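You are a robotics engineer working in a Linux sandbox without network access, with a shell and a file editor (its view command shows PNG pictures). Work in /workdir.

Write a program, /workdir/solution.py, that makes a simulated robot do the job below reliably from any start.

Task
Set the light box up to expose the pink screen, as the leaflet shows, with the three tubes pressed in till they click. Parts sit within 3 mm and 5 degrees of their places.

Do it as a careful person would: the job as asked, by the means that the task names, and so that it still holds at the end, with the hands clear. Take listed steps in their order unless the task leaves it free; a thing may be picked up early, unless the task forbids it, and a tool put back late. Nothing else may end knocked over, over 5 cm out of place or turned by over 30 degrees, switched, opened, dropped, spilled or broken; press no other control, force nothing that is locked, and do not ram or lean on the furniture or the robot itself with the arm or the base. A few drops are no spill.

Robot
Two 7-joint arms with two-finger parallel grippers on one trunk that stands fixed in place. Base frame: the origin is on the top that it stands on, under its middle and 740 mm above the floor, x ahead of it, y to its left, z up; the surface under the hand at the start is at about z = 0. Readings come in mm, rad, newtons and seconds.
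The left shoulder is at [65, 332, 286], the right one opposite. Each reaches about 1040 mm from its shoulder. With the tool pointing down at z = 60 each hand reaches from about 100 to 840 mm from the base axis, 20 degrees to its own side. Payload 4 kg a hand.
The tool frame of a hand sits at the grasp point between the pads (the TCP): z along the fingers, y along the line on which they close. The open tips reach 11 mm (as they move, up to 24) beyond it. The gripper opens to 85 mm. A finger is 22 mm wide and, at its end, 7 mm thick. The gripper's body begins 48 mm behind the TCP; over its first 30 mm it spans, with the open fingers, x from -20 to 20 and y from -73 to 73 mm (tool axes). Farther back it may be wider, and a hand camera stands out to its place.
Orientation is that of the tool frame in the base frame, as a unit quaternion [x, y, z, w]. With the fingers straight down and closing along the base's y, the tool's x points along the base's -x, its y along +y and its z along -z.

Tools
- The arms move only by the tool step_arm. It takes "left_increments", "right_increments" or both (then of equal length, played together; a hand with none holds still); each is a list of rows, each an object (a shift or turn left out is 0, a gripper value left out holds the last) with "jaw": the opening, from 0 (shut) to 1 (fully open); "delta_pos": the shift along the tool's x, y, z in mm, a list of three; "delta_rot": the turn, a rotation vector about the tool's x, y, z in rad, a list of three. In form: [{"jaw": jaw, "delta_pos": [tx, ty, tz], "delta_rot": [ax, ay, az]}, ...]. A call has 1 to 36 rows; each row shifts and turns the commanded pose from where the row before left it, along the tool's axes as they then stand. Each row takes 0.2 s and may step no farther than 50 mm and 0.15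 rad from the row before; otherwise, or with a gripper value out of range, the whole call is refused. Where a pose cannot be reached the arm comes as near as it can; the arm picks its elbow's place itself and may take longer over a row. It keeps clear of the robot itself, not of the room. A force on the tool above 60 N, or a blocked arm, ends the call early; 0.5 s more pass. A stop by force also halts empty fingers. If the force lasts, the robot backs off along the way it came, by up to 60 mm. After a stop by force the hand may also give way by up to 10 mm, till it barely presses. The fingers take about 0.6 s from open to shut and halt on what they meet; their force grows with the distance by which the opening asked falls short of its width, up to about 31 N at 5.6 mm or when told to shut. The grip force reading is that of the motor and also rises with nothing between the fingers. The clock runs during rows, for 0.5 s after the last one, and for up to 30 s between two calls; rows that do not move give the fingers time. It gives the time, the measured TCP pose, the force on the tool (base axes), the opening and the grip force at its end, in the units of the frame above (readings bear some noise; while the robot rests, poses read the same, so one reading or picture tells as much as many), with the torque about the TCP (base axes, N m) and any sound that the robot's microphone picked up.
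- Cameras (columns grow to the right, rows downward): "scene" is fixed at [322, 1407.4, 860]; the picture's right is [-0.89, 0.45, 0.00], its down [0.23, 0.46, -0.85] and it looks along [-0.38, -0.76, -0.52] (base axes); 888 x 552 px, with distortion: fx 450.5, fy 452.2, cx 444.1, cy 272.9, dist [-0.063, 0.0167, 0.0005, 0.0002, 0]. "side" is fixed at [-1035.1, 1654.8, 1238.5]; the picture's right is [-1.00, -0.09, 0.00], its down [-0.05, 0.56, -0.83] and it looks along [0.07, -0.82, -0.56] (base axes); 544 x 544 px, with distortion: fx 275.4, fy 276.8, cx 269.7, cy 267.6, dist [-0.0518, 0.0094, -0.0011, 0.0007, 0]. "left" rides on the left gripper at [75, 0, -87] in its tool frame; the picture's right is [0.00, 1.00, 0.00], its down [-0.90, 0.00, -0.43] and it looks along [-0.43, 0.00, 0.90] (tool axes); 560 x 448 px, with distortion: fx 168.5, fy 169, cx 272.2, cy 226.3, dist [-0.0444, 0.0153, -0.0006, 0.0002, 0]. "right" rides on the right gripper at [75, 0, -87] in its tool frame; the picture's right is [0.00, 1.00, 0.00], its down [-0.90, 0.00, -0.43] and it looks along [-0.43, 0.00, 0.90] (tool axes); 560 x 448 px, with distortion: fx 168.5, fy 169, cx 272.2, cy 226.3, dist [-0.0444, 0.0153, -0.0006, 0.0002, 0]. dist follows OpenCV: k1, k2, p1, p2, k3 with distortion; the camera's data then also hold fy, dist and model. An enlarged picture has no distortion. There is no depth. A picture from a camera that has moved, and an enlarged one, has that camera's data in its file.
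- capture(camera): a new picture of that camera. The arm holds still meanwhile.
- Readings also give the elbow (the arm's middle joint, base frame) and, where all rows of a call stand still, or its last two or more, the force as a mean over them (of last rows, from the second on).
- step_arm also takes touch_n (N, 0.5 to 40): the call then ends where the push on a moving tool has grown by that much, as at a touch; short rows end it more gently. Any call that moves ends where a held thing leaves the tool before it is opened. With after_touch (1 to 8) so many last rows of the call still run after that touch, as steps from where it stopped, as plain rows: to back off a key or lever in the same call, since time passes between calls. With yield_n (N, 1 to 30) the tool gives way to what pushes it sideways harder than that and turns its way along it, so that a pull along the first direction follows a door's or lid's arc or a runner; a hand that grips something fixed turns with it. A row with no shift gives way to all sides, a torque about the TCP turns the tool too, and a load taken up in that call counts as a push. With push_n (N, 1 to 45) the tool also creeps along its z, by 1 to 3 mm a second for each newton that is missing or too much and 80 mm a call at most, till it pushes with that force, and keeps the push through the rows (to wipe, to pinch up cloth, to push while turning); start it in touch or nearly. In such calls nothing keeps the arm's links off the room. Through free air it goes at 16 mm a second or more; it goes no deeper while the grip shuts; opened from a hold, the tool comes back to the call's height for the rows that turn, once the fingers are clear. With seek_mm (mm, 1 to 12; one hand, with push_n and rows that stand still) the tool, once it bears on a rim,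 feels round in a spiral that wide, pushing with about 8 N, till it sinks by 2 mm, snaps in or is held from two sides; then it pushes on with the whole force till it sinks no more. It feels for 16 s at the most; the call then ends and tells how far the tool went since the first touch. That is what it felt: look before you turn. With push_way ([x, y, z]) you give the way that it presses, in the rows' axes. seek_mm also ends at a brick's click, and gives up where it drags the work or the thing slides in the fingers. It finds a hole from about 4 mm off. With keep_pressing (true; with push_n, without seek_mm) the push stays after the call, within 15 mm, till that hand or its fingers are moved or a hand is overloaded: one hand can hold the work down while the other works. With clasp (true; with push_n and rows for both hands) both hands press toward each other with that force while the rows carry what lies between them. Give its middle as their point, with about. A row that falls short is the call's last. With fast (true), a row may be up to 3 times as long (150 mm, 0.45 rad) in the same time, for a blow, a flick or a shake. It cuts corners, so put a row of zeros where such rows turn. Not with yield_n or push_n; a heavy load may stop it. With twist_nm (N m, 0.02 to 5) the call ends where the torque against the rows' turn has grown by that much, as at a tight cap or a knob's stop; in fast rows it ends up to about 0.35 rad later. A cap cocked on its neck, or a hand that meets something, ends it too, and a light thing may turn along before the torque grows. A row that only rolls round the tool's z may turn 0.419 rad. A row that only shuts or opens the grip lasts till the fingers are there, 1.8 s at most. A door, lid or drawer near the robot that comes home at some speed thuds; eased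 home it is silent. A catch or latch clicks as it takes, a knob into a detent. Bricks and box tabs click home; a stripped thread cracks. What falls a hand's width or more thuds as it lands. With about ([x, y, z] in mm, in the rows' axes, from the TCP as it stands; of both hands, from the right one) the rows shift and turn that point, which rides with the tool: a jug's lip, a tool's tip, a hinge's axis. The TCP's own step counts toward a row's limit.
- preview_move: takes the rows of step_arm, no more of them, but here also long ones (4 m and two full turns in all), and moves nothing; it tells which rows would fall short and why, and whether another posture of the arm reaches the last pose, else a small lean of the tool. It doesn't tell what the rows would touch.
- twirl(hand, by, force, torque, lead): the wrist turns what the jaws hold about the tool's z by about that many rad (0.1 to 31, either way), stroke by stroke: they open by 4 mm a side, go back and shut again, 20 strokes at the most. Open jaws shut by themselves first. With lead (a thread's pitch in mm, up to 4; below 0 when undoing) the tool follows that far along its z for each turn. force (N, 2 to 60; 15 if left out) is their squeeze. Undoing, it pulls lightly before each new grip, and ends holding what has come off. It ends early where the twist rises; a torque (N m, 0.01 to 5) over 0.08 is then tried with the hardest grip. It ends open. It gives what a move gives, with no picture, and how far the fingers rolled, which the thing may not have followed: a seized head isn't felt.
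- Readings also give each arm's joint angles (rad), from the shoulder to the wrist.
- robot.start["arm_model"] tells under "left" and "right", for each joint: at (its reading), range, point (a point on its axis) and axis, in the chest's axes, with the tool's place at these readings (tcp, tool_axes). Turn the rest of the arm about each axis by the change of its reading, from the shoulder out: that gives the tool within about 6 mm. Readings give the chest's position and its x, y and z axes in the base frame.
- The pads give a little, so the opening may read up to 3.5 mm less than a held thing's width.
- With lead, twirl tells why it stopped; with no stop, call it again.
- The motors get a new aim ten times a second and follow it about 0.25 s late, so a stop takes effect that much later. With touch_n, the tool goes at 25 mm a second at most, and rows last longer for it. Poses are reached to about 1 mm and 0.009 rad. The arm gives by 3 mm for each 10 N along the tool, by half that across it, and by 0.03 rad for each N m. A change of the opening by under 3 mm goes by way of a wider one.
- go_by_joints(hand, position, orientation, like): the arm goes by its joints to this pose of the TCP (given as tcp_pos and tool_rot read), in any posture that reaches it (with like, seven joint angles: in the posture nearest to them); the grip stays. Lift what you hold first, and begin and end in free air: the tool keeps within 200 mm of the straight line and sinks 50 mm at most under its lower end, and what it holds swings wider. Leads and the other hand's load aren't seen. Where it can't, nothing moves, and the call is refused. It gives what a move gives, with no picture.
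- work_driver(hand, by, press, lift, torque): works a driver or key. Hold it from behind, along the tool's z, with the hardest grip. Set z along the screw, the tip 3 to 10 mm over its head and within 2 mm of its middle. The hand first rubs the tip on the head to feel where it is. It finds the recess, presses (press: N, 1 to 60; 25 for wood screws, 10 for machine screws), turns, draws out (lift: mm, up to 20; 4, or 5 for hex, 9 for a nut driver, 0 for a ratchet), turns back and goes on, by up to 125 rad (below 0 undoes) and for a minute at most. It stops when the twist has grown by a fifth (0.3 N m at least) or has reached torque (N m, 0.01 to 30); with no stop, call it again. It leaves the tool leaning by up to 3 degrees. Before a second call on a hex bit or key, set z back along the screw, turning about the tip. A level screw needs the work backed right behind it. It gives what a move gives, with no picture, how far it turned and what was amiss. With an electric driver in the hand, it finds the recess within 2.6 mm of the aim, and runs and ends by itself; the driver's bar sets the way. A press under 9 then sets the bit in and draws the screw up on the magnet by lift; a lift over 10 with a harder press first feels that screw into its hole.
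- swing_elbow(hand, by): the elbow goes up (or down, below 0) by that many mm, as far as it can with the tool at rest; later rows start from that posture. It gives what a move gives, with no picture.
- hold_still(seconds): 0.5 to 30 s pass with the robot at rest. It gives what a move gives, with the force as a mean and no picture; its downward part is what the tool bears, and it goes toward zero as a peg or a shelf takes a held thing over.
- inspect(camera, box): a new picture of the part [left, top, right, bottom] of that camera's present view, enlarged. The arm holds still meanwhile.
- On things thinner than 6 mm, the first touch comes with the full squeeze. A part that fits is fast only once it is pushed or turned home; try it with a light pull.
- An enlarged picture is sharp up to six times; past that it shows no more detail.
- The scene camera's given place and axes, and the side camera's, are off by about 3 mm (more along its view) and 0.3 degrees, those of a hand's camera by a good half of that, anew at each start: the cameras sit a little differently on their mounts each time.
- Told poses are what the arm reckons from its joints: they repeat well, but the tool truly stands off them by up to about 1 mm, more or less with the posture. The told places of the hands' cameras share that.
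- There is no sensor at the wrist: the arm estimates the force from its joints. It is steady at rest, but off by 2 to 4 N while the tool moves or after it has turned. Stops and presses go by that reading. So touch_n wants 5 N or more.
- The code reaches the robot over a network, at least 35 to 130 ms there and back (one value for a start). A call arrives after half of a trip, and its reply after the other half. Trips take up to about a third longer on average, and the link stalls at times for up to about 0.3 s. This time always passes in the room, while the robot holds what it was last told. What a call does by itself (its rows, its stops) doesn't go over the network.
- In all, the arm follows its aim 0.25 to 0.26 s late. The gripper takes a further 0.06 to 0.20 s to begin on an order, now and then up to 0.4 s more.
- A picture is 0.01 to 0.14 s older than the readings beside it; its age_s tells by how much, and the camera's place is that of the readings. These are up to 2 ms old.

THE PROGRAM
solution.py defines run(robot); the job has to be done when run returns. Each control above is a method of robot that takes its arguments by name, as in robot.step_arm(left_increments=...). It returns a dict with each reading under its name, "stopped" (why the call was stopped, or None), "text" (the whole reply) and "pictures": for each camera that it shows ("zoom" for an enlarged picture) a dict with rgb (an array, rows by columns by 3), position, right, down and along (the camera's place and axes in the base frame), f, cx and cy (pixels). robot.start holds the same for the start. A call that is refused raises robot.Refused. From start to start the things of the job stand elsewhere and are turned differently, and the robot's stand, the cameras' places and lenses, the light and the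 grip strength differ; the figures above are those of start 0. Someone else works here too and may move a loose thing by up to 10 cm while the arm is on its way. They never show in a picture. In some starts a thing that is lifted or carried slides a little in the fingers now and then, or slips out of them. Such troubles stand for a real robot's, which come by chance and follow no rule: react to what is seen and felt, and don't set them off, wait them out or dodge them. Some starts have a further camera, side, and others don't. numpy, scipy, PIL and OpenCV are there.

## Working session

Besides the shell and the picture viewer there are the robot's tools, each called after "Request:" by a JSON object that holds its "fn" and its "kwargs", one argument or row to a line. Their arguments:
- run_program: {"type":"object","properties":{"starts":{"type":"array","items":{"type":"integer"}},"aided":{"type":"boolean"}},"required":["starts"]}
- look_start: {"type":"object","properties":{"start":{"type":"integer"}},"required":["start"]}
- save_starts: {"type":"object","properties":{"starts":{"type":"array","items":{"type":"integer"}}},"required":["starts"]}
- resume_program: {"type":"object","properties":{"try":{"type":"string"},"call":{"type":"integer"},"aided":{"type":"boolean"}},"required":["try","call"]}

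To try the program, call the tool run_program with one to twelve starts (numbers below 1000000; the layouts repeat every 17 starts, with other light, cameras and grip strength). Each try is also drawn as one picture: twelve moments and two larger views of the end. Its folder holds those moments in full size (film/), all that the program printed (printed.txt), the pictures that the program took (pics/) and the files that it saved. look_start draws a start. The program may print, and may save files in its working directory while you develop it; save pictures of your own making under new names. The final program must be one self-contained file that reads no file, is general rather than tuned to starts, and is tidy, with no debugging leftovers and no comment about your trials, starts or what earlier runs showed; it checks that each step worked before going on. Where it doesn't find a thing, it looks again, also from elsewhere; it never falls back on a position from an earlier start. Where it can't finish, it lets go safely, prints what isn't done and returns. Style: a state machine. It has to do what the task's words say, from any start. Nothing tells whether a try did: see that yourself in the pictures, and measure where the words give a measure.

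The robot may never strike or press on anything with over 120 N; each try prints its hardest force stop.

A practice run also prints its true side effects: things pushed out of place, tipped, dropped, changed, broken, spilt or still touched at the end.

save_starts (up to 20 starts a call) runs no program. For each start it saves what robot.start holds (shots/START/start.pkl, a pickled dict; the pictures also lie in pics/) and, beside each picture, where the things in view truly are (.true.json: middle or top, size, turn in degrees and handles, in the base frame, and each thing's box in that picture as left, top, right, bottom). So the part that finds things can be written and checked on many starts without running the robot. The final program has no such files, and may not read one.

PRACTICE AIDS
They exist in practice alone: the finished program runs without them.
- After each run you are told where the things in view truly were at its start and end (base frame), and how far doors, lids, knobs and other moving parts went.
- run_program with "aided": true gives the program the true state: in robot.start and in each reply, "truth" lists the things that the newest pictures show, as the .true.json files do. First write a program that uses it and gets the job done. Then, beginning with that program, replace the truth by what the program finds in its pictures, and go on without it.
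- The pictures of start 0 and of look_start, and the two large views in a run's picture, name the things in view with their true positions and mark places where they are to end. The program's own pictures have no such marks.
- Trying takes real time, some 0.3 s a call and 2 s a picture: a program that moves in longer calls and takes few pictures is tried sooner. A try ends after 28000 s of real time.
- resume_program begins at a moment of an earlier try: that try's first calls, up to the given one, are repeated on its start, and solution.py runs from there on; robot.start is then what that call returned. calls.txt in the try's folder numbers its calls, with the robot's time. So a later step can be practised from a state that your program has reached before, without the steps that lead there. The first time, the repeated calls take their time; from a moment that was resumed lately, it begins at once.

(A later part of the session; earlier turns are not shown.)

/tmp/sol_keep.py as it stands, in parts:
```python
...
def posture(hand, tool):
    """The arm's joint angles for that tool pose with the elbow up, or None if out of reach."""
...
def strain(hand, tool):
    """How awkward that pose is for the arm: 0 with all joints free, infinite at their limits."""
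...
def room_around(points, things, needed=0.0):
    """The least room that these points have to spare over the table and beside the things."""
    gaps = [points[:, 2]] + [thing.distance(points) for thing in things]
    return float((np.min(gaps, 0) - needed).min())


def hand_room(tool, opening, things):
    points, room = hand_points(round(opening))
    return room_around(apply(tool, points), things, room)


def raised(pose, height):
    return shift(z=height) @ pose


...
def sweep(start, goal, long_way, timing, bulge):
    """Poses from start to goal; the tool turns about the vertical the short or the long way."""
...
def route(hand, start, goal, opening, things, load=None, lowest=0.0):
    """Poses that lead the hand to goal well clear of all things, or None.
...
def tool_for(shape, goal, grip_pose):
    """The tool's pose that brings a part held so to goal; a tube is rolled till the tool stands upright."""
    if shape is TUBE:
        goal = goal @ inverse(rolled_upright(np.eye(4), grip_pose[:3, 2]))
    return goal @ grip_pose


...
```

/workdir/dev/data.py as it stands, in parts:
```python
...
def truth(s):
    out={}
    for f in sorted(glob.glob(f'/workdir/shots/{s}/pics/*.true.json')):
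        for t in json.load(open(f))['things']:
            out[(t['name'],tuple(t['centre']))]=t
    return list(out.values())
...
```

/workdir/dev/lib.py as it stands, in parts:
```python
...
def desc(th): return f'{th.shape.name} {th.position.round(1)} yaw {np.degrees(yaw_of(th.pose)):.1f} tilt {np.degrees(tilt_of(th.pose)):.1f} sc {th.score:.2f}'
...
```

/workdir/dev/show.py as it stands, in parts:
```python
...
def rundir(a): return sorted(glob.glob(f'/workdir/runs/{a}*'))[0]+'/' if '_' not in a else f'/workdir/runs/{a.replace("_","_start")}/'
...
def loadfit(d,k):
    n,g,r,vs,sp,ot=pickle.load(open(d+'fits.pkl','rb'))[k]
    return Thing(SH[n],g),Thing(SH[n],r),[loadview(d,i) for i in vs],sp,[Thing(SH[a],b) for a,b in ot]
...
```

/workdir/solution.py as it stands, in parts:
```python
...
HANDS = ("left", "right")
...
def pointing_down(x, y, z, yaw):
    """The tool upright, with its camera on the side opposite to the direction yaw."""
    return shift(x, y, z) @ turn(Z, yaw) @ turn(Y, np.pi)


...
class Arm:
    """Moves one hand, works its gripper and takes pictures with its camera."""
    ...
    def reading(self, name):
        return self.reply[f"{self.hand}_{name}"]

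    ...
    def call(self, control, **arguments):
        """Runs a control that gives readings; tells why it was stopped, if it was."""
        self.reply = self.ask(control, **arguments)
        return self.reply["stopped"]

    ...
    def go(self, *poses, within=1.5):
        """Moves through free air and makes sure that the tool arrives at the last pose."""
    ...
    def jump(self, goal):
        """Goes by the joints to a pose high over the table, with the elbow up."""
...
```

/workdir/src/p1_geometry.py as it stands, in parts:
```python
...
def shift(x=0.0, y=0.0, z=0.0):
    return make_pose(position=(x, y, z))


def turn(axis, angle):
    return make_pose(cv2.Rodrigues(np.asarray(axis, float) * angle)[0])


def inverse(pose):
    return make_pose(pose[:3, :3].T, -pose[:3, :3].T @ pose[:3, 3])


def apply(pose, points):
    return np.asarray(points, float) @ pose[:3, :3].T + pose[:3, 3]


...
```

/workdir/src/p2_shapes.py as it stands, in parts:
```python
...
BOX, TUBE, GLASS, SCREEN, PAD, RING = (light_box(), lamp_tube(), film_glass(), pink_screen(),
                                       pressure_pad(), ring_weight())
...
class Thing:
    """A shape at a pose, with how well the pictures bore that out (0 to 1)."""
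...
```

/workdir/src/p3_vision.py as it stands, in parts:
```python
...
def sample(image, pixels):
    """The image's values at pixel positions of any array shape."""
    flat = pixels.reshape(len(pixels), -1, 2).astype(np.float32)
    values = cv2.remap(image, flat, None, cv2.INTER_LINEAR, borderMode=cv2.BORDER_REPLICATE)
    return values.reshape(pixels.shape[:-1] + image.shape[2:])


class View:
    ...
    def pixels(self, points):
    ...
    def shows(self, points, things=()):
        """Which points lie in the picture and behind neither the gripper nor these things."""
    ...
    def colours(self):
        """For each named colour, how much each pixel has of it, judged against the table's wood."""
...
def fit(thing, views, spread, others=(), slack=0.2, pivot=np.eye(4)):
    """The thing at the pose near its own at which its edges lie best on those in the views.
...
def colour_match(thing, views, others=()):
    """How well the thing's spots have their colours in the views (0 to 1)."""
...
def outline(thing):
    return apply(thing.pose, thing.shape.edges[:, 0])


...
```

```bash
cd /workdir && sed -n 20,30p runs/017_start6/log.txt | cut -c1-200; echo; sed -n 120,146p runs/017_start1/log.txt | cut -c1-200; sed -n 366,376p runs/017_start1/log.txt | cut -c1-200; echo; sed -n 280,292p runs/017_start2/log.txt | cut -c1-200; grep -h "F\[" runs/017_start6/log.txt | awk -F'[][]' '{split($4,a,","); if (a[1]^2+a[2]^2+a[3]^2>100) print}' | head -4
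```

```text
   search#8 leaflet v0-7:  [634.6 187.8   0. ] yaw -91.0 tilt 0.0 sc 0.52
== choose  cpu 16
   plan tube [187.  193.3   7.8] yaw 84.5 tilt 0.4 sc 0.67 right cost 1.0 at [-0.   0.  -5.2] lean 0 open 31  [359.9 166.   29.9]
== approach tube cpu 18
  82.5 l go_b 0 [150.0, 650.5, 319.3] F[-2.5, 0.2, -0.8] w85.1 q3=0.1 q7=-0.0 e706 
  84.0 r step 2J [163.9, -635.9, 316.5] F[24.9, 44.7, -9.1] w30.8 q3=0.1 q7=-0.1 e706 
  91.8 r step 36 [326.1, 47.2, 290.5] F[0.8, -1.0, -2.1] w30.8 q3=-2.0 q7=0.5 e659 
  93.8 r step 7 [356.9, 165.7, 262.4] F[0.4, -1.9, -1.3] w30.8 q3=-2.2 q7=0.7 e603 
!! TROUBLE the right hand fell 165 mm and 12 degrees short
== recover tube cpu 18
  96.1 r step 4 [355.4, 162.6, 285.6] F[1.6, 0.6, -1.1] w30.8 q3=-2.2 q7=0.7 e611 

  186.2 r step 4 [405.1, 64.6, 72.1] F[-0.6, 0.5, -2.2] w23.6 q3=-0.5 q7=0.4 e573 
  187.4 r step 2 [406.0, 64.6, 118.6] F[-1.0, -0.3, -1.6] w23.6 q3=-0.6 q7=0.4 e592 
  189.0 r step 2J [405.5, 64.7, 118.3] F[-0.6, -0.2, -2.4] w85.2 q3=-0.6 q7=0.4 e591 
   fit#37 check v[26, 27] light box [361.3  65.1  -0.7] yaw -89.9 tilt 0.2 sc 0.78 d [ 0.2 -0.1 -0. ] [ 0.1  0.  -0.1]
   fit#38 check v[26, 27] tube [405.2  64.7  28.8] yaw -89.6 tilt -0.0 sc 0.77 d [ 0.8  0.  -0.8] [ 0.   0.5 -0. ]
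   misfit [0.9 0.3 0.3]
== choose tube cpu 22
   plan tube [158.6 399.8  14.6] yaw 1.3 tilt 4.8 sc 0.67 right cost 3.4 at [-0.6  0.6 -2.9] lean 17 open 31  [317.3  65.1  29.4]
== approach tube cpu 22
  191.9 r step 2J [405.5, 64.7, 118.3] F[-0.3, -0.3, -2.3] w30.8 q3=-0.6 q7=0.4 e591 
  197.1 r step 23 [176.8, 317.4, 139.1] F[-1.6, 0.0, 0.3] w30.8 q3=-0.2 q7=-1.3 e559 
   search#39 tube v28-28:  [157.  401.9  10.7] yaw 2.4 tilt 2.7 sc 0.69
  202.1 r step 13 [166.9, 386.0, 77.6] F[-0.3, 1.5, -2.4] w30.8 q3=-0.2 q7=-1.4 e478 
   search#40 tube v29-30:  [156.  400.9  10.7] yaw 2.0 tilt 2.7 sc 0.74
   search#41 tube v28-30:  [157.5 400.4  13. ] yaw 1.6 tilt 4.1 sc 0.69
== grip tube cpu 24
  205.7 r step 1 [165.6, 389.7, 64.3] F[-1.4, 0.7, -1.3] w30.8 q3=-0.2 q7=-1.4 e469 
  208.5 r step 11 T6 [159.3, 395.4, 33.2] F[0.5, -0.7, -0.3] w30.8 q3=-0.2 q7=-1.4 e447 
  209.9 r step 2J [159.7, 395.3, 33.3] F[1.8, -0.8, -0.2] w15.2 q3=-0.2 q7=-1.3 e446 
  211.5 r step 5 [159.4, 395.9, 64.0] F[1.5, 0.9, 0.3] w15.2 q3=-0.2 q7=-1.3 e460 
== carry tube cpu 24
   fit#42 measure_held v[31] tube [157.4 399.5  41.9] yaw 0.6 tilt 3.1 sc 0.50 d [-0.2 -0.5 -0.7] [-0.  1. -1.]
   fit#43 measure_held v[31] tube [153.2 399.6  41.7] yaw 2.7 tilt -4.7 sc 0.53 d [-4.4 -0.3 -0.6] [0.3 8.8 1. ]
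!! TROUBLE no way to carry the tube
== recover tube cpu 25
  216.3 r step 5 [159.3, 395.7, 88.5] F[1.7, -2.4, -1.1] w15.2 q3=-0.2 q7=-1.4 e470 
  221.6 r step 23 T6 [159.6, 396.1, 33.3] F[-0.7, 2.3, 3.0] w15.2 q3=-0.2 q7=-1.3 e446 TOUCH
   search#107 tube board v80-87:  [354.6 367.4  -0.4] yaw -88.4 tilt 0.0 sc 0.46
   search#108 leaflet v80-87:  [653.3  49.3   0. ] yaw -89.5 tilt 0.0 sc 0.61
== choose tube cpu 114
   plan tube [158.9 399.7  13.7] yaw 169.1 tilt -4.4 sc 0.67 right cost 3.8 at [ 0.6 -0.6 -2.9] lean 17 open 31  [317.3  65.   30.5]
== approach tube cpu 114
  766.5 l go_b 0 [149.5, 650.3, 319.8] F[-4.2, -3.5, 4.3] w85.2 q3=0.1 q7=0.0 e706 
  767.9 r step 2J [149.9, -650.1, 319.8] F[0.3, 0.2, -0.8] w31.2 q3=0.2 q7=0.0 e706 
  777.0 r step 36 [232.0, 11.6, 288.7] F[-0.8, -1.6, -1.1] w31.2 q3=-1.4 q7=-0.8 e613 
  782.2 r step 27 [165.8, 378.7, 223.2] F[0.6, -0.2, -0.6] w31.2 q3=-2.0 q7=-1.2 e477 
!! TROUBLE the right hand fell 121 mm and 0 degrees short
== recover tube cpu 116

   misfit [0.6 0.3 0.2]
== choose screen cpu 33
   plan pad [ 153.6 -166.2    1. ] yaw 70.4 tilt 1.9 sc 0.45 left cost 0.8 at [38.   0.  36.3] lean 0 open 31.4  [ 361.5 -134.3   57.4]
== approach pad cpu 33
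  341.9 r step 5 [427.9, -133.6, 260.0] F[1.5, -0.5, -1.9] w85.3 q3=-0.3 q7=-2.1 e683 
  348.9 r go_b 0 [150.0, -650.0, 319.6] F[2.7, 1.2, -0.1] w85.3 q3=0.2 q7=0.0 e706 
  350.2 l step 2J [149.9, 650.0, 319.6] F[-0.2, -0.1, -0.6] w31.7 q3=0.1 q7=0.0 e706 
  358.2 l step 36 [164.9, 8.8, 206.7] F[0.4, 1.3, -1.0] w31.7 q3=-2.0 q7=0.7 e673 
  360.2 l step 7 [122.2, -115.0, 184.4] F[0.3, 0.6, -0.3] w31.7 q3=-2.3 q7=1.0 e631 
  361.0 l step 1 [119.8, -114.4, 182.5] F[-0.4, 1.0, 0.3] w31.7 q3=-2.3 q7=1.0 e629 
   search#86 pad v62-62: 
!! TROUBLE the pad is not in sight
== recover pad cpu 34
  39.8 r go_b 0 [164.3, -635.6, 316.5] F[26.8, 43.5, -12.6] w85.1 q3=0.1 q7=-0.1 e707 
  84.0 r step 2J [163.9, -635.9, 316.5] F[24.9, 44.7, -9.1] w30.8 q3=0.1 q7=-0.1 e706 
  127.5 r go_b 0 [165.3, -635.0, 315.6] F[28.4, 46.0, -13.5] w85.1 q3=0.1 q7=-0.1 e707 
  175.0 r step 2J [164.6, -635.5, 315.8] F[25.8, 44.8, -11.3] w30.8 q3=0.1 q7=-0.1 e707 
```

View /workdir/runs/017_start6/film.png

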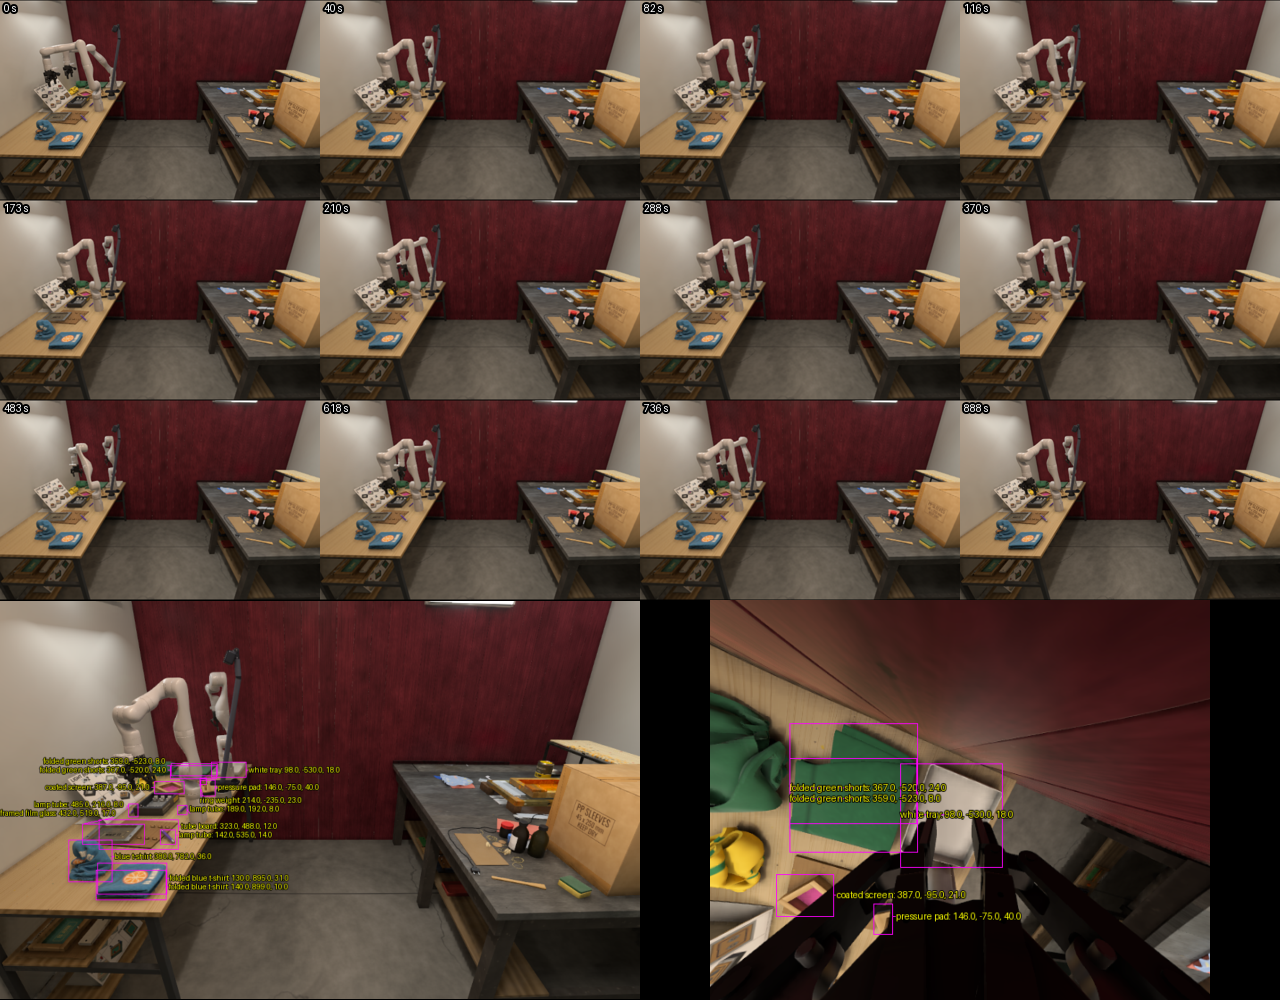

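```bash
cd /workdir && cat > /tmp/a.py <<'E'
import sys; sys.path.insert(0,'/workdir/dev')
from show import *
print([[t['centre'][1] for t in truth(s) if t['name']=='light box'] for s in range(17)])
d=rundir('017_2'); g,r,vs,sp,ot=loadfit(d,86)
f=fit(g,vs,sp,ot); print(desc(f),colour_match(f,vs,ot),vs[0].shows(outline(f),ot).mean())
for c,p,w in PAD.spots:
    P=apply(f.pose,p); sh=vs[0].shows(P,[f,*ot]); print(c,sh.sum(),sample(vs[0].colours[c],vs[0].pixels(P[sh])).round(1).ravel() if sh.any() else None)
d=rundir('017_1'); g,r,vs,sp,ot=loadfit(d,41); g2,r2,vs2,_,_=loadfit(d,42)
p,tool,mount,op=pickle.load(open(d+'v031.pkl','rb')); held=Thing(TUBE,inverse(tool)@r2.pose)
for yaw in (90,-90):
  goal=raised(tool_for(TUBE,shift(317.3,65.1,29.4)@turn(Z,np.radians(yaw)),inverse(held.pose)),43)
  print(yaw,strain('right',tool),strain('right',goal),hand_room(tool,15,ot),room_around(apply(tool@held.pose,TUBE.skin),ot),route('right',tool,goal,15,ot,held) is not None)
  for lev in (64,114,144):
    ps=sweep(raised(tool,lev-64),raised(goal,max(0,lev-goal[2,3])),0,0.5,80)
    print(lev,[(round(strain('right',q),1),round(hand_room(q,15,ot)),round(room_around(apply(q@held.pose,TUBE.skin),ot))) for q in ps[:8]])
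E
python /tmp/a.py; python dev/show.py 017_2 86 v62
```

```text
[[65.0], [65.0], [-135.0], [65.0], [65.0], [-35.0], [165.0], [-35.0], [65.0], [165.0], [165.0], [-35.0], [-35.0], [-35.0], [65.0], [165.0], [15.0]]
pad [ 153.1 -166.6   -0.3] yaw 70.2 tilt 1.9 sc 0.61 0.3255713880062103 1.0
wood 24 [1. 1. 1. 1. 1. 1. 1. 1. 1. 1. 1. 1. 1. 1. 1. 1. 1. 1. 1. 1. 1. 1. 1. 1.]
dark 9 [0. 0. 0. 0. 0. 0. 0. 0. 0.]
90 0.12437350207422924 0.0 10.29214503084495 17.008354455285293 False
64 [(np.float64(0.1), 10, 17), (np.float64(0.1), 22, 13), (np.float64(0.1), 28, 18), (np.float64(0.1), 26, 28), (np.float64(0.1), 19, 19), (np.float64(0.1), 18, 16), (np.float64(0.1), 20, 16), (np.float64(0.0), 21, 20)]
114 [(np.float64(0.2), 10, 18), (np.float64(0.2), 24, 13), (np.float64(0.2), 42, 18), (np.float64(0.1), 56, 31), (np.float64(0.1), 62, 47), (np.float64(0.1), 62, 58), (np.float64(0.1), 62, 58), (np.float64(0.1), 62, 58)]
144 [(np.float64(0.4), 10, 18), (np.float64(0.3), 24, 13), (np.float64(0.3), 42, 18), (np.float64(0.2), 56, 31), (np.float64(0.2), 73, 47), (np.float64(0.2), 90, 63), (np.float64(0.2), 88, 79), (np.float64(0.2), 85, 71)]
-90 0.12437350207422924 1.797204486500219e-05 10.29214503084495 17.008354455285293 True
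64 [(np.float64(0.1), 10, 17), (np.float64(0.0), 20, 19), (np.float64(0.0), 28, 26), (np.float64(0.0), 25, 26), (np.float64(0.0), 17, 19), (np.float64(0.0), 18, 18), (np.float64(0.0), 20, 18), (np.float64(0.0), 21, 18)]
114 [(np.float64(0.2), 10, 18), (np.float64(0.1), 21, 19), (np.float64(0.0), 35, 26), (np.float64(0.0), 50, 37), (np.float64(0.0), 62, 51), (np.float64(0.0), 62, 58), (np.float64(0.0), 62, 58), (np.float64(0.0), 60, 58)]
144 [(np.float64(0.4), 10, 18), (np.float64(0.2), 21, 19), (np.float64(0.0), 35, 26), (np.float64(0.0), 50, 37), (np.float64(0.0), 65, 51), (np.float64(0.0), 80, 65), (np.float64(0.0), 84, 81), (np.float64(0.0), 83, 73)]
(560, 1400, 3)
```

View /tmp/show.png

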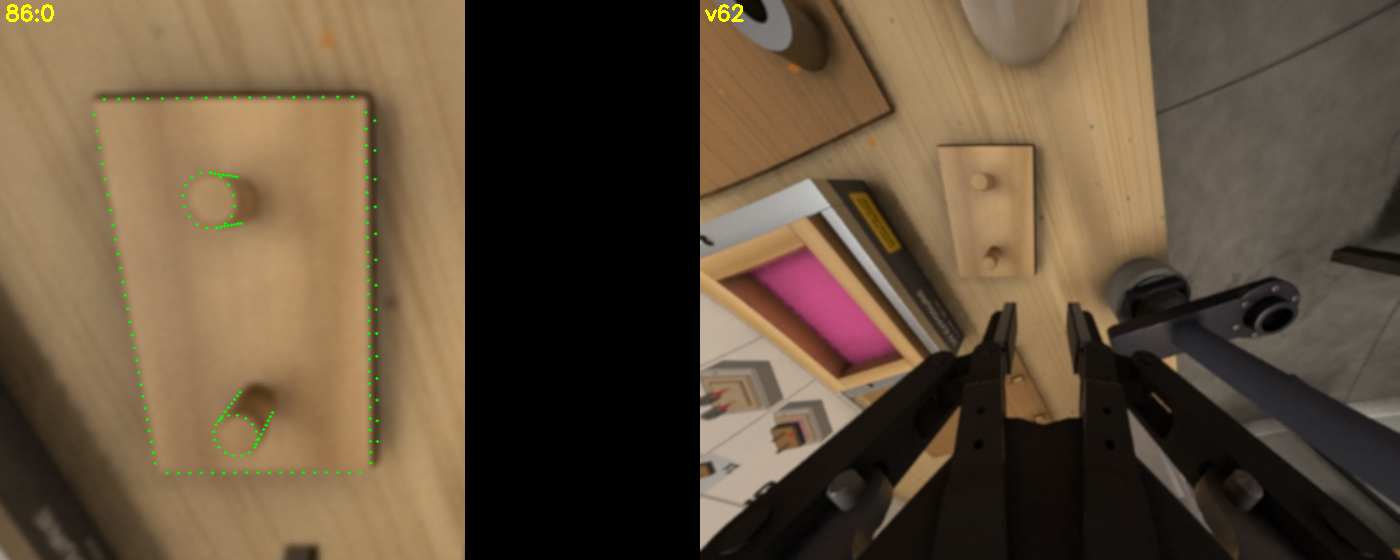

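```bash
cd /workdir && cat > /tmp/a.py <<'E'
import sys; sys.path.insert(0,'/workdir/dev')
from show import *
d=rundir('017_1'); g,r,vs,sp,ot=loadfit(d,41); g2,r2,vs2,_,_=loadfit(d,42)
p,tool,mount,op=pickle.load(open(d+'v031.pkl','rb')); held=Thing(TUBE,inverse(tool)@r2.pose)
goal=raised(tool_for(TUBE,shift(317.3,65.1,29.4)@turn(Z,np.radians(90)),inverse(held.pose)),43)
print(posture('right',tool).round(1),posture('right',goal).round(1))
for lw in (0,1):
    ps=sweep(raised(tool,50),raised(goal,max(0,114-goal[2,3])),lw,0.1,80)
    print(lw,[(float(round(strain('right',q),1)),round(hand_room(q,15,ot)),round(room_around(apply(q@held.pose,TUBE.skin),ot))) for q in ps])
E
python /tmp/a.py; sed -n '136,141p;158,166p;306,311p;326,336p' runs/017_start4/log.txt | cut -c1-190; echo; sed -n 150,166p runs/017_start3/log.txt | cut -c1-170; grep -n -B3 -A3 "misfit" runs/017_start5/log.txt | grep -A6 -B2 "screen" | grep -i "T7\|misfit\|measure" | cut -c1-170 | head
```

```text
[ 1.4  1.1  0.   0.8 -0.2  1.1 -1.3] [1.1 0.7 0.  1.5 0.1 1.1 0.4]
0 [(0.2, 10, 18), (0.1, 23, 15), (0.0, 39, 21), (0.0, 55, 32), (0.0, 62, 47), (0.0, 62, 57), (0.0, 62, 58), (0.0, 58, 58), (0.0, 58, 58), (0.0, 58, 58), (0.0, 48, 53), (0.0, 40, 38), (0.0, 34, 30), (0.0, 35, 30), (0.0, 35, 31), (0.0, 35, 31), (0.0, 35, 31), (0.0, 35, 28), (0.0, 35, 28), (0.0, 36, 30), (0.0, 37, 33), (0.0, 37, 33), (0.0, 36, 33), (0.0, 36, 34)]
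1 [(0.2, 10, 18), (0.1, 15, 17), (0.1, 21, 18), (0.0, 27, 20), (0.0, 34, 23), (0.0, 42, 28), (0.0, 49, 33), (0.0, 57, 39), (0.0, 62, 46), (0.0, 62, 53), (0.0, 62, 57), (0.0, 62, 57), (0.0, 62, 58), (0.0, 62, 58), (0.0, 58, 58), (0.0, 58, 58), (0.0, 58, 58), (0.0, 58, 58), (0.0, 58, 58), (0.0, 58, 52), (0.0, 52, 45), (0.0, 47, 39), (0.0, 42, 37), (0.0, 40, 36), (0.0, 34, 30), (0.0, 34, 25), (0.0, 34, 25), (0.0, 34, 29), (0.0, 35, 34), (0.2, 35, 34), (1.0, 35, 33), (inf, 35, 33), (inf, 35, 33), (inf, 35, 33), (1.5, 35, 32), (0.5, 35, 23), (0.1, 35, 20), (0.0, 35, 20), (0.0, 35, 20), (0.0, 35, 31), (0.0, 36, 33), (0.0, 36, 34), (0.0, 37, 34), (0.0, 37, 34), (0.0, 36, 34), (0.0, 36, 34), (0.0, 36, 34), (0.0, 36, 34), (0.0, 36, 34)]
  210.9 r step 2J [173.5, 379.4, 33.7] F[0.7, 0.5, 2.7] w14.0 q3=-0.2 q7=0.6 e411 
  212.5 r step 5 [173.4, 379.2, 63.3] F[-1.1, 0.9, 0.1] w14.0 q3=-0.3 q7=0.5 e424 
== carry tube cpu 26
   fit#42 measure_held v[31] tube [169.8 370.6  39. ] yaw 105.4 tilt -2.4 sc 0.54 d [-0.4  0.4 -0.1] [0.  0.3 0.6]
   fit#43 measure_held v[31] tube [169.4 370.9  37.6] yaw 106.4 tilt -6.9 sc 0.68 d [ 0.   0.8 -1.5] [-0.2  4.7  1.6]
  216.0 r step 21 [192.8, 339.6, 113.6] F[0.5, 1.2, -1.4] w0.0 q3=-0.3 q7=0.5 e501 stopped in row 6 (right hand): the held thing left the tool; the commanded pose is now the measured one hea
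   search#44 light box v32-39:  [361.5  65.5  -0.1] yaw -89.9 tilt 0.3 sc 0.73
   search#45 film glass v32-39:  [443.3 369.    9.3] yaw -90.3 tilt 0.3 sc 0.73 |  [471.3  48.8   9. ] yaw 89.0 tilt 4.9 sc 0.28
   search#46 screen v32-39:  [ 462.1 -264.7    7.4] yaw 177.3 tilt 0.2 sc 0.81
   search#47 pad v32-39:  [ 180.3 -120.2    5.5] yaw 173.5 tilt 4.7 sc 0.47
   search#48 tube v32-39:  [146.2 329.2   7.9] yaw 114.0 tilt -0.5 sc 0.70
   search#49 ring v32-39:  [ 294.9 -275.     8.3] yaw 0.0 tilt 0.8 sc 0.79 |  [  74.7 -249.2   -0.1] yaw -0.0 tilt 0.6 sc 0.74 |  [436.2  32.3   2.8] yaw 0.2 tilt 4.2 sc 0.26
   search#50 pad board v32-39:  [378.3 374.6  -0.2] yaw -90.4 tilt 0.0 sc 0.48 |  [ 371.7 -205.7    0.1] yaw -91.7 tilt 0.0 sc 0.45
   search#51 tube board v32-39:  [ 371.7 -210.2   -0. ] yaw -91.8 tilt 0.0 sc 0.31
   search#52 leaflet v32-39:  [650.9  69.3   0. ] yaw -89.9 tilt 0.0 sc 0.57
  471.3 r step 2J [458.6, -325.0, 45.8] F[0.1, -0.1, 1.8] w20.0 q3=-0.4 q7=-0.4 e621 
  473.0 r step 5 [458.5, -324.9, 75.2] F[-0.4, 0.4, -2.3] w20.0 q3=-0.4 q7=-0.4 e636 
== carry screen cpu 53
   fit#93 measure_held v[73] screen [ 461.2 -263.    37. ] yaw 177.5 tilt 0.1 sc 0.82 d [ 0.2 -0.2 -0.3] [ 0.  -0.2  0.2]
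   fit#94 measure_held v[73] screen [ 461.2 -263.    36.8] yaw 177.5 tilt 0.0 sc 0.82 d [ 0.2 -0.2 -0.4] [-0.1 -0.2  0.2]
  477.1 r step 22 [447.8, -215.3, 125.1] F[0.5, 1.1, -2.3] w0.0 q3=-0.6 q7=-0.3 e649 stopped in row 9 (right hand): the held thing left the tool; the commanded pose is now the measured one
  523.6 l go_b 0 [420.0, 359.7, 289.7] F[-0.1, -2.5, -1.6] w85.3 q3=0.0 q7=-1.5 e702 
  527.7 l go_b 0 [330.0, 69.7, 289.5] F[1.4, -3.8, -1.2] w85.3 q3=-0.1 q7=-0.8 e699 
   search#95 film glass v74-81:  [360.6  64.9  52. ] yaw -90.1 tilt 0.4 sc 0.39
   search#96 screen v74-81:  [ 453.9 -255.6    8.1] yaw 5.1 tilt 0.2 sc 0.83
   search#97 pad v74-81:  [ 178.6 -119.3    4.3] yaw 173.4 tilt 3.5 sc 0.58
   search#98 ring v74-81:  [ 295.  -274.6    8.8] yaw 0.0 tilt 0.4 sc 0.77 |  [  73.2 -249.2   -0.3] yaw -0.0 tilt 1.1 sc 0.69
   search#99 pad board v74-81:  [ 372.5 -206.1   -0.1] yaw -91.6 tilt 0.0 sc 0.41 |  [379.1 374.2  -0.5] yaw -90.3 tilt 0.0 sc 0.41
   search#100 tube board v74-81:  [379.1 368.9  -0.3] yaw -90.3 tilt 0.0 sc 0.59
   search#101 leaflet v74-81:  [648.9  73.6   0. ] yaw -90.0 tilt 0.0 sc 0.58
== choose screen cpu 64
   plan screen [ 453.9 -255.6    8.1] yaw 5.1 tilt 0.2 sc 0.83 right cost 0.4 at [-0.  61.5 12.8] lean 0 open 36  [360.6  64.9  57. ]

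== align tube cpu 27
   fit#44 measure_held v[32] tube [317.4  65.   70.9] yaw -89.9 tilt 0.9 sc 0.48 d [ 0.  -0.1 -0.7] [-0.  -0.8 -0. ]
   fit#45 measure_held v[32] tube [317.4  65.6  70.6] yaw -89.9 tilt 0.8 sc 0.49 d [-0.6 -0.2 -1. ] [-0.  -0.7 -0. ]
   fit#46 align v[32] light box [360.5  66.5  -0.9] yaw -90.1 tilt 0.2 sc 0.59 d [-1.3 -0.6  0. ] [ 0.4  0.  -0.2]
  225.1 l step 1 [315.7, 31.6, 79.3] F[0.0, 2.0, -2.5] w15.2 q3=-0.6 q7=0.0 e515 
  225.9 l step 1 [317.3, 32.3, 79.4] F[1.1, 2.1, -2.3] w15.2 q3=-0.6 q7=0.0 e515 
  226.6 l step 1 [315.7, 32.2, 78.1] F[1.3, -0.4, -2.7] w15.2 q3=-0.6 q7=0.0 e514 
  227.4 l step 1 [315.8, 32.3, 79.3] F[0.7, -0.6, -1.8] w15.2 q3=-0.6 q7=0.0 e513 
   fit#47 measure_held v[33, 34] tube [315.8  67.5  55.1] yaw -90.1 tilt -0.2 sc 0.50 d [-0.7 -0.3 -0. ] [-0.   0.3  0.2]
   fit#48 measure_held v[33, 34] tube [315.8  68.5  54.7] yaw -90.1 tilt -0.4 sc 0.51 d [-1.8 -0.3 -0.4] [-0.   0.4  0.2]
   fit#49 align v[33, 34] light box [360.2  67.3  -1.3] yaw -90.2 tilt 0.7 sc 0.60 d [-0.8 -0.3 -0.4] [ 0.5  0.1 -0.1]
  229.5 l step 1 [315.6, 32.4, 78.9] F[0.9, 1.0, -0.3] w15.2 q3=-0.6 q7=0.0 e515 
== seat tube cpu 27
  232.2 l step 11 T14 [316.1, 31.6, 53.5] F[-3.8, 1.7, 11.7] w15.2 q3=-0.6 q7=-0.0 e499  heard: snap
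   fit#50 measure_held v[35] tube [316.5  66.8  28.7] yaw -90.1 tilt 0.3 sc 0.28 d [ 0.1  0.1 -0.8] [ 0.  -0.7 -0.1]
   fit#51 measure_held v[35] tube [316.4  67.4  27.2] yaw -90.0 tilt 1.5 sc 0.31 d [-0.5  0.  -2.3] [ 0.  -2.   0.1]
!! TROUBLE the tube cannot be made out in the fingers
251:   misfit [0.1 0.4 0.2]
287-   fit#87 measure_held v[65] screen [362.3 -33.   62.5] yaw -89.3 tilt 3.0 sc 0.85 d [-0.8 -0.   0.7] [0.4 2.3 0. ]
288-   fit#88 measure_held v[65] screen [362.2 -33.   62.6] yaw -89.3 tilt 3.0 sc 0.85 d [-0.8 -0.   0.8] [0.3 2.3 0.1]
290:   misfit [1.4 6.  2.6]
292-   fit#89 measure_held v[66] screen [362.2 -33.6  82.3] yaw -89.6 tilt 3.0 sc 0.84 d [-0. -0. -0.] [-0.  0.  0.]
293-   fit#90 measure_held v[66] screen [362.2 -33.6  82.3] yaw -89.6 tilt 3.0 sc 0.85 d [-0. -0. -0.] [-0.1  0.1  0. ]
302-  398.2 r step 7 T7 [300.4, -32.9, 92.7] F[-1.6, -0.7, 0.2] w20.0 q3=-1.1 q7=-0.2 e585 TOUCH
303-   fit#95 measure_held v[69] screen [362.2 -33.3  56.6] yaw -89.8 tilt 0.1 sc 0.76 d [ 0.   0.  -0.3] [-0.1 -0.3 -0.1]
304-   fit#96 measure_held v[69] screen [362.3 -33.3  56.5] yaw -89.8 tilt 0.2 sc 0.76 d [ 0.   0.  -0.4] [ 0.  -0.3 -0.1]
305:   misfit [0.5 0.1 0.4]
```

```bash
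cd /workdir && sed -n 276,290p runs/017_start5/log.txt | cut -c1-165; cat src/p[1-5]*.py > solution.py; cat >> solution.py <<'E'

def run(robot):
    A={h:Arm(robot,h) for h in HANDS}
    def rep(a,t): print(t,a.reply['t'],a.reading('tcp_pos'),a.reading('contact_force'),np.round(a.reading('joint angles'),1),a.reading('elbow'))
    for h,s in (('left',1),('right',-1)):
        A[h].jump(pointing_down(40,s*545,340,np.pi)); rep(A[h],'park')
    a=A['right']; a.jump(pointing_down(440,-330,260,np.pi)); rep(a,'j')
    for d in ([0,300,0],[0,900,0],[400,330,0]):
        r=robot.preview_move(right_increments=[{'delta_pos':(np.array(d)/3).tolist()}]*3); print({k:v for k,v in r.items() if k!='text'},'|',r['text'])
    a.go(pointing_down(300,100,260,np.pi)); rep(a,'moved')
    a.call('swing_elbow',hand='right',by=300); rep(a,'swing'); print(a.reply['text'][:200])
    a.jump(pointing_down(165,380,260,np.pi/2*3)@turn(Y,0)) if posture('right',pointing_down(165,380,260,np.pi/2*3)) is not None else a.jump(pointing_down(200,290,260,np.pi/2*3)); rep(a,'far')
E
```

```text
   fit#83 align v[62] film glass [362.  -34.4  51.2] yaw -89.8 tilt 0.3 sc 0.78 d [-0.3  0.4 -0.8] [0.  0.1 0. ]
  381.6 r step 1 [299.9, -35.3, 109.0] F[-1.1, 0.3, -3.7] w20.0 q3=-1.1 q7=-0.1 e595 
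   fit#84 measure_held v[63, 64] screen [361.3 -34.1  72.4] yaw -89.3 tilt 0.5 sc 0.80 d [0.1 0.  0.2] [-0.2  0.1  0. ]
   fit#85 measure_held v[63, 64] screen [361.3 -34.1  72.4] yaw -89.3 tilt 0.5 sc 0.80 d [ 0.1 -0.   0.2] [-0.3  0.1  0. ]
   fit#86 align v[63, 64] film glass [362.1 -34.3  51.6] yaw -89.7 tilt 0.4 sc 0.79 d [-0.2  0.1  0.3] [0.2 0.1 0.1]
  383.8 r step 1 [300.8, -35.4, 109.5] F[-0.1, 0.4, -3.5] w20.0 q3=-1.1 q7=-0.1 e597 
  384.6 r step 1 [300.5, -34.2, 109.2] F[0.1, 1.0, -3.4] w20.0 q3=-1.1 q7=-0.1 e597 
  385.4 r step 1 [300.4, -35.6, 108.4] F[-0.3, 1.0, -2.7] w20.0 q3=-1.1 q7=-0.1 e597 
  386.2 r step 1 [300.2, -34.4, 109.7] F[0.5, 2.5, -1.9] w20.0 q3=-1.1 q7=-0.1 e596 
== seat screen cpu 37
  388.2 r step 8 T7 [300.5, -35.1, 97.9] F[-0.7, -1.7, 0.3] w20.0 q3=-1.1 q7=-0.2 e591 TOUCH
   fit#87 measure_held v[65] screen [362.3 -33.   62.5] yaw -89.3 tilt 3.0 sc 0.85 d [-0.8 -0.   0.7] [0.4 2.3 0. ]
   fit#88 measure_held v[65] screen [362.2 -33.   62.6] yaw -89.3 tilt 3.0 sc 0.85 d [-0.8 -0.   0.8] [0.3 2.3 0.1]
  390.9 r step 4 [300.9, -35.2, 118.5] F[-1.3, -0.4, -1.3] w20.0 q3=-1.1 q7=-0.1 e600 
   misfit [1.4 6.  2.6]
```

Request:
{"fn": "run_program", "kwargs": {
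  "starts": [6]
}}

```text
start 6: the program ran to its end; ended at 37 s after 10 calls; force stops 0; side effects: none; picture: runs/018_start6/film.png
truly, at the start (base frame, mm): framed film glass middle [432.0, 519.0, 17.0], turned 3.0 degrees; coated screen middle [387.0, -95.0, 21.0], turned 142.0 degrees; pressure pad middle [146.0, -75.0, 40.0], turned 117.0 degrees; ring weight middle [214.0, -235.0, 23.0], turned -142.0 degrees; ring weight middle [284.0, -254.0, 21.0], turned -117.0 degrees; lamp tube middle [189.0, 192.0, 8.0], turned 85.0 degrees; lamp tube middle [142.0, 535.0, 14.0], turned -44.0 degrees; lamp tube middle [485.0, 216.0, 8.0], turned -80.0 degrees; light box leaflet middle [635.0, 184.0, 133.0], turned -91.0 degrees; light box middle [361.0, 165.0, 33.0], turned -90.0 degrees; tube board middle [323.0, 488.0, 12.0], turned -96.0 degrees; pad board middle [343.0, -125.0, 5.0], turned -93.0 degrees; yellow towel middle [618.0, -211.0, 26.0], its own corners [[628.0, -223.0, 3.0], [631.0, -322.0, 28.0], [616.0, -295.0, 52.0], [680.0, -98.0, 10.0]], 21% lying open; blue t-shirt middle [380.0, 782.0, 36.0], its own corners (two of the hem, then the upper outer ends) [[301.0, 782.0, 2.0], [373.0, 793.0, 2.0], [428.0, 690.0, 1.0], [326.0, 865.0, 1.0]], the middle of its top edge [463.0, 769.0, 5.0], 19% lying open
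truly, at the end (base frame, mm): framed film glass middle [432.0, 519.0, 17.0], turned 3.0 degrees; coated screen middle [387.0, -95.0, 21.0], turned 142.0 degrees; pressure pad middle [146.0, -75.0, 40.0], turned 117.0 degrees; ring weight middle [214.0, -235.0, 23.0], turned -142.0 degrees; ring weight middle [284.0, -254.0, 21.0], turned -117.0 degrees; lamp tube middle [189.0, 192.0, 8.0], turned 85.0 degrees; lamp tube middle [142.0, 535.0, 14.0], turned -44.0 degrees; lamp tube middle [485.0, 216.0, 8.0], turned -80.0 degrees; light box middle [361.0, 165.0, 33.0], turned -90.0 degrees; tube board middle [323.0, 488.0, 12.0], turned -96.0 degrees
park 13.1 [40.2, 544.6, 340.6] [-3.1, -0.8, -1.0] [-1.6 -0.2  0.   1.9  0.   1.4  1.6] [58.0, 234.2, 695.9]
park 19.8 [39.6, -544.4, 340.4] [1.3, -1.0, -3.8] [-1.6 -0.2  0.1  1.9  0.   1.4  1.6] [55.0, -234.1, 695.0]
j 25.9 [440.4, -329.2, 260.0] [1.8, 1.3, -5.2] [-0.   0.2 -0.   1.8 -0.   1.2  0. ] [152.8, -336.1, 695.8]
{'stopped': None, 'every row is in reach': '', 'pictures': {}} | every row is in reach
{'stopped': None, 'right hand would fall short': 'row 2, 3 (row 2: joint 4 at its end (1 is at the shoulder); short by 37.0 mm and 0.0 rad; no clear posture reaches the last pose from here)', 'pictures': {}} | right hand would fall short: row 2, 3 (row 2: joint 4 at its end (1 is at the shoulder); short by 37.0 mm and 0.0 rad; no clear posture reaches the last pose from here)
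{'stopped': None, 'right hand would fall short': 'row 2, 3 (row 2: joint 4 at its end (1 is at the shoulder); short by 5.0 mm and 0.0 rad; no clear posture reaches the last pose from here)', 'pictures': {}} | right hand would fall short: row 2, 3 (row 2: joint 4 at its end (1 is at the shoulder); short by 5.0 mm and 0.0 rad; no clear posture reaches the last pose from here)
moved 31.1 [300.4, 100.2, 260.2] [2.3, -2.0, -4.1] [ 0.9  0.5 -0.3  1.4  0.1  1.3 -1.2] [189.0, -180.0, 657.1]
swing 31.9 [300.4, 100.1, 260.2] [2.2, -1.9, -4.0] [ 0.9  0.5 -0.3  1.4  0.1  1.3 -1.2] [189.0, -181.2, 657.9]
t: 31.9
left_tcp_pos: [40.2, 544.7, 340.6]
left_tool_rot: [1.0, 0.003, 0.0, 0.002]
left_contact_force: [-3.4, 0.4, -0.9]
left_wrist_torque: [-0.1, -0.82, 0.09]
left_width: 85.1
left_grip_force: 0.0
le
far 36.6 [200.1, 290.1, 260.0] [1.6, -1.1, -1.1] [ 1.3  0.9 -0.   0.7  0.   1.6  0.2] [140.0, -17.1, 556.0]
```

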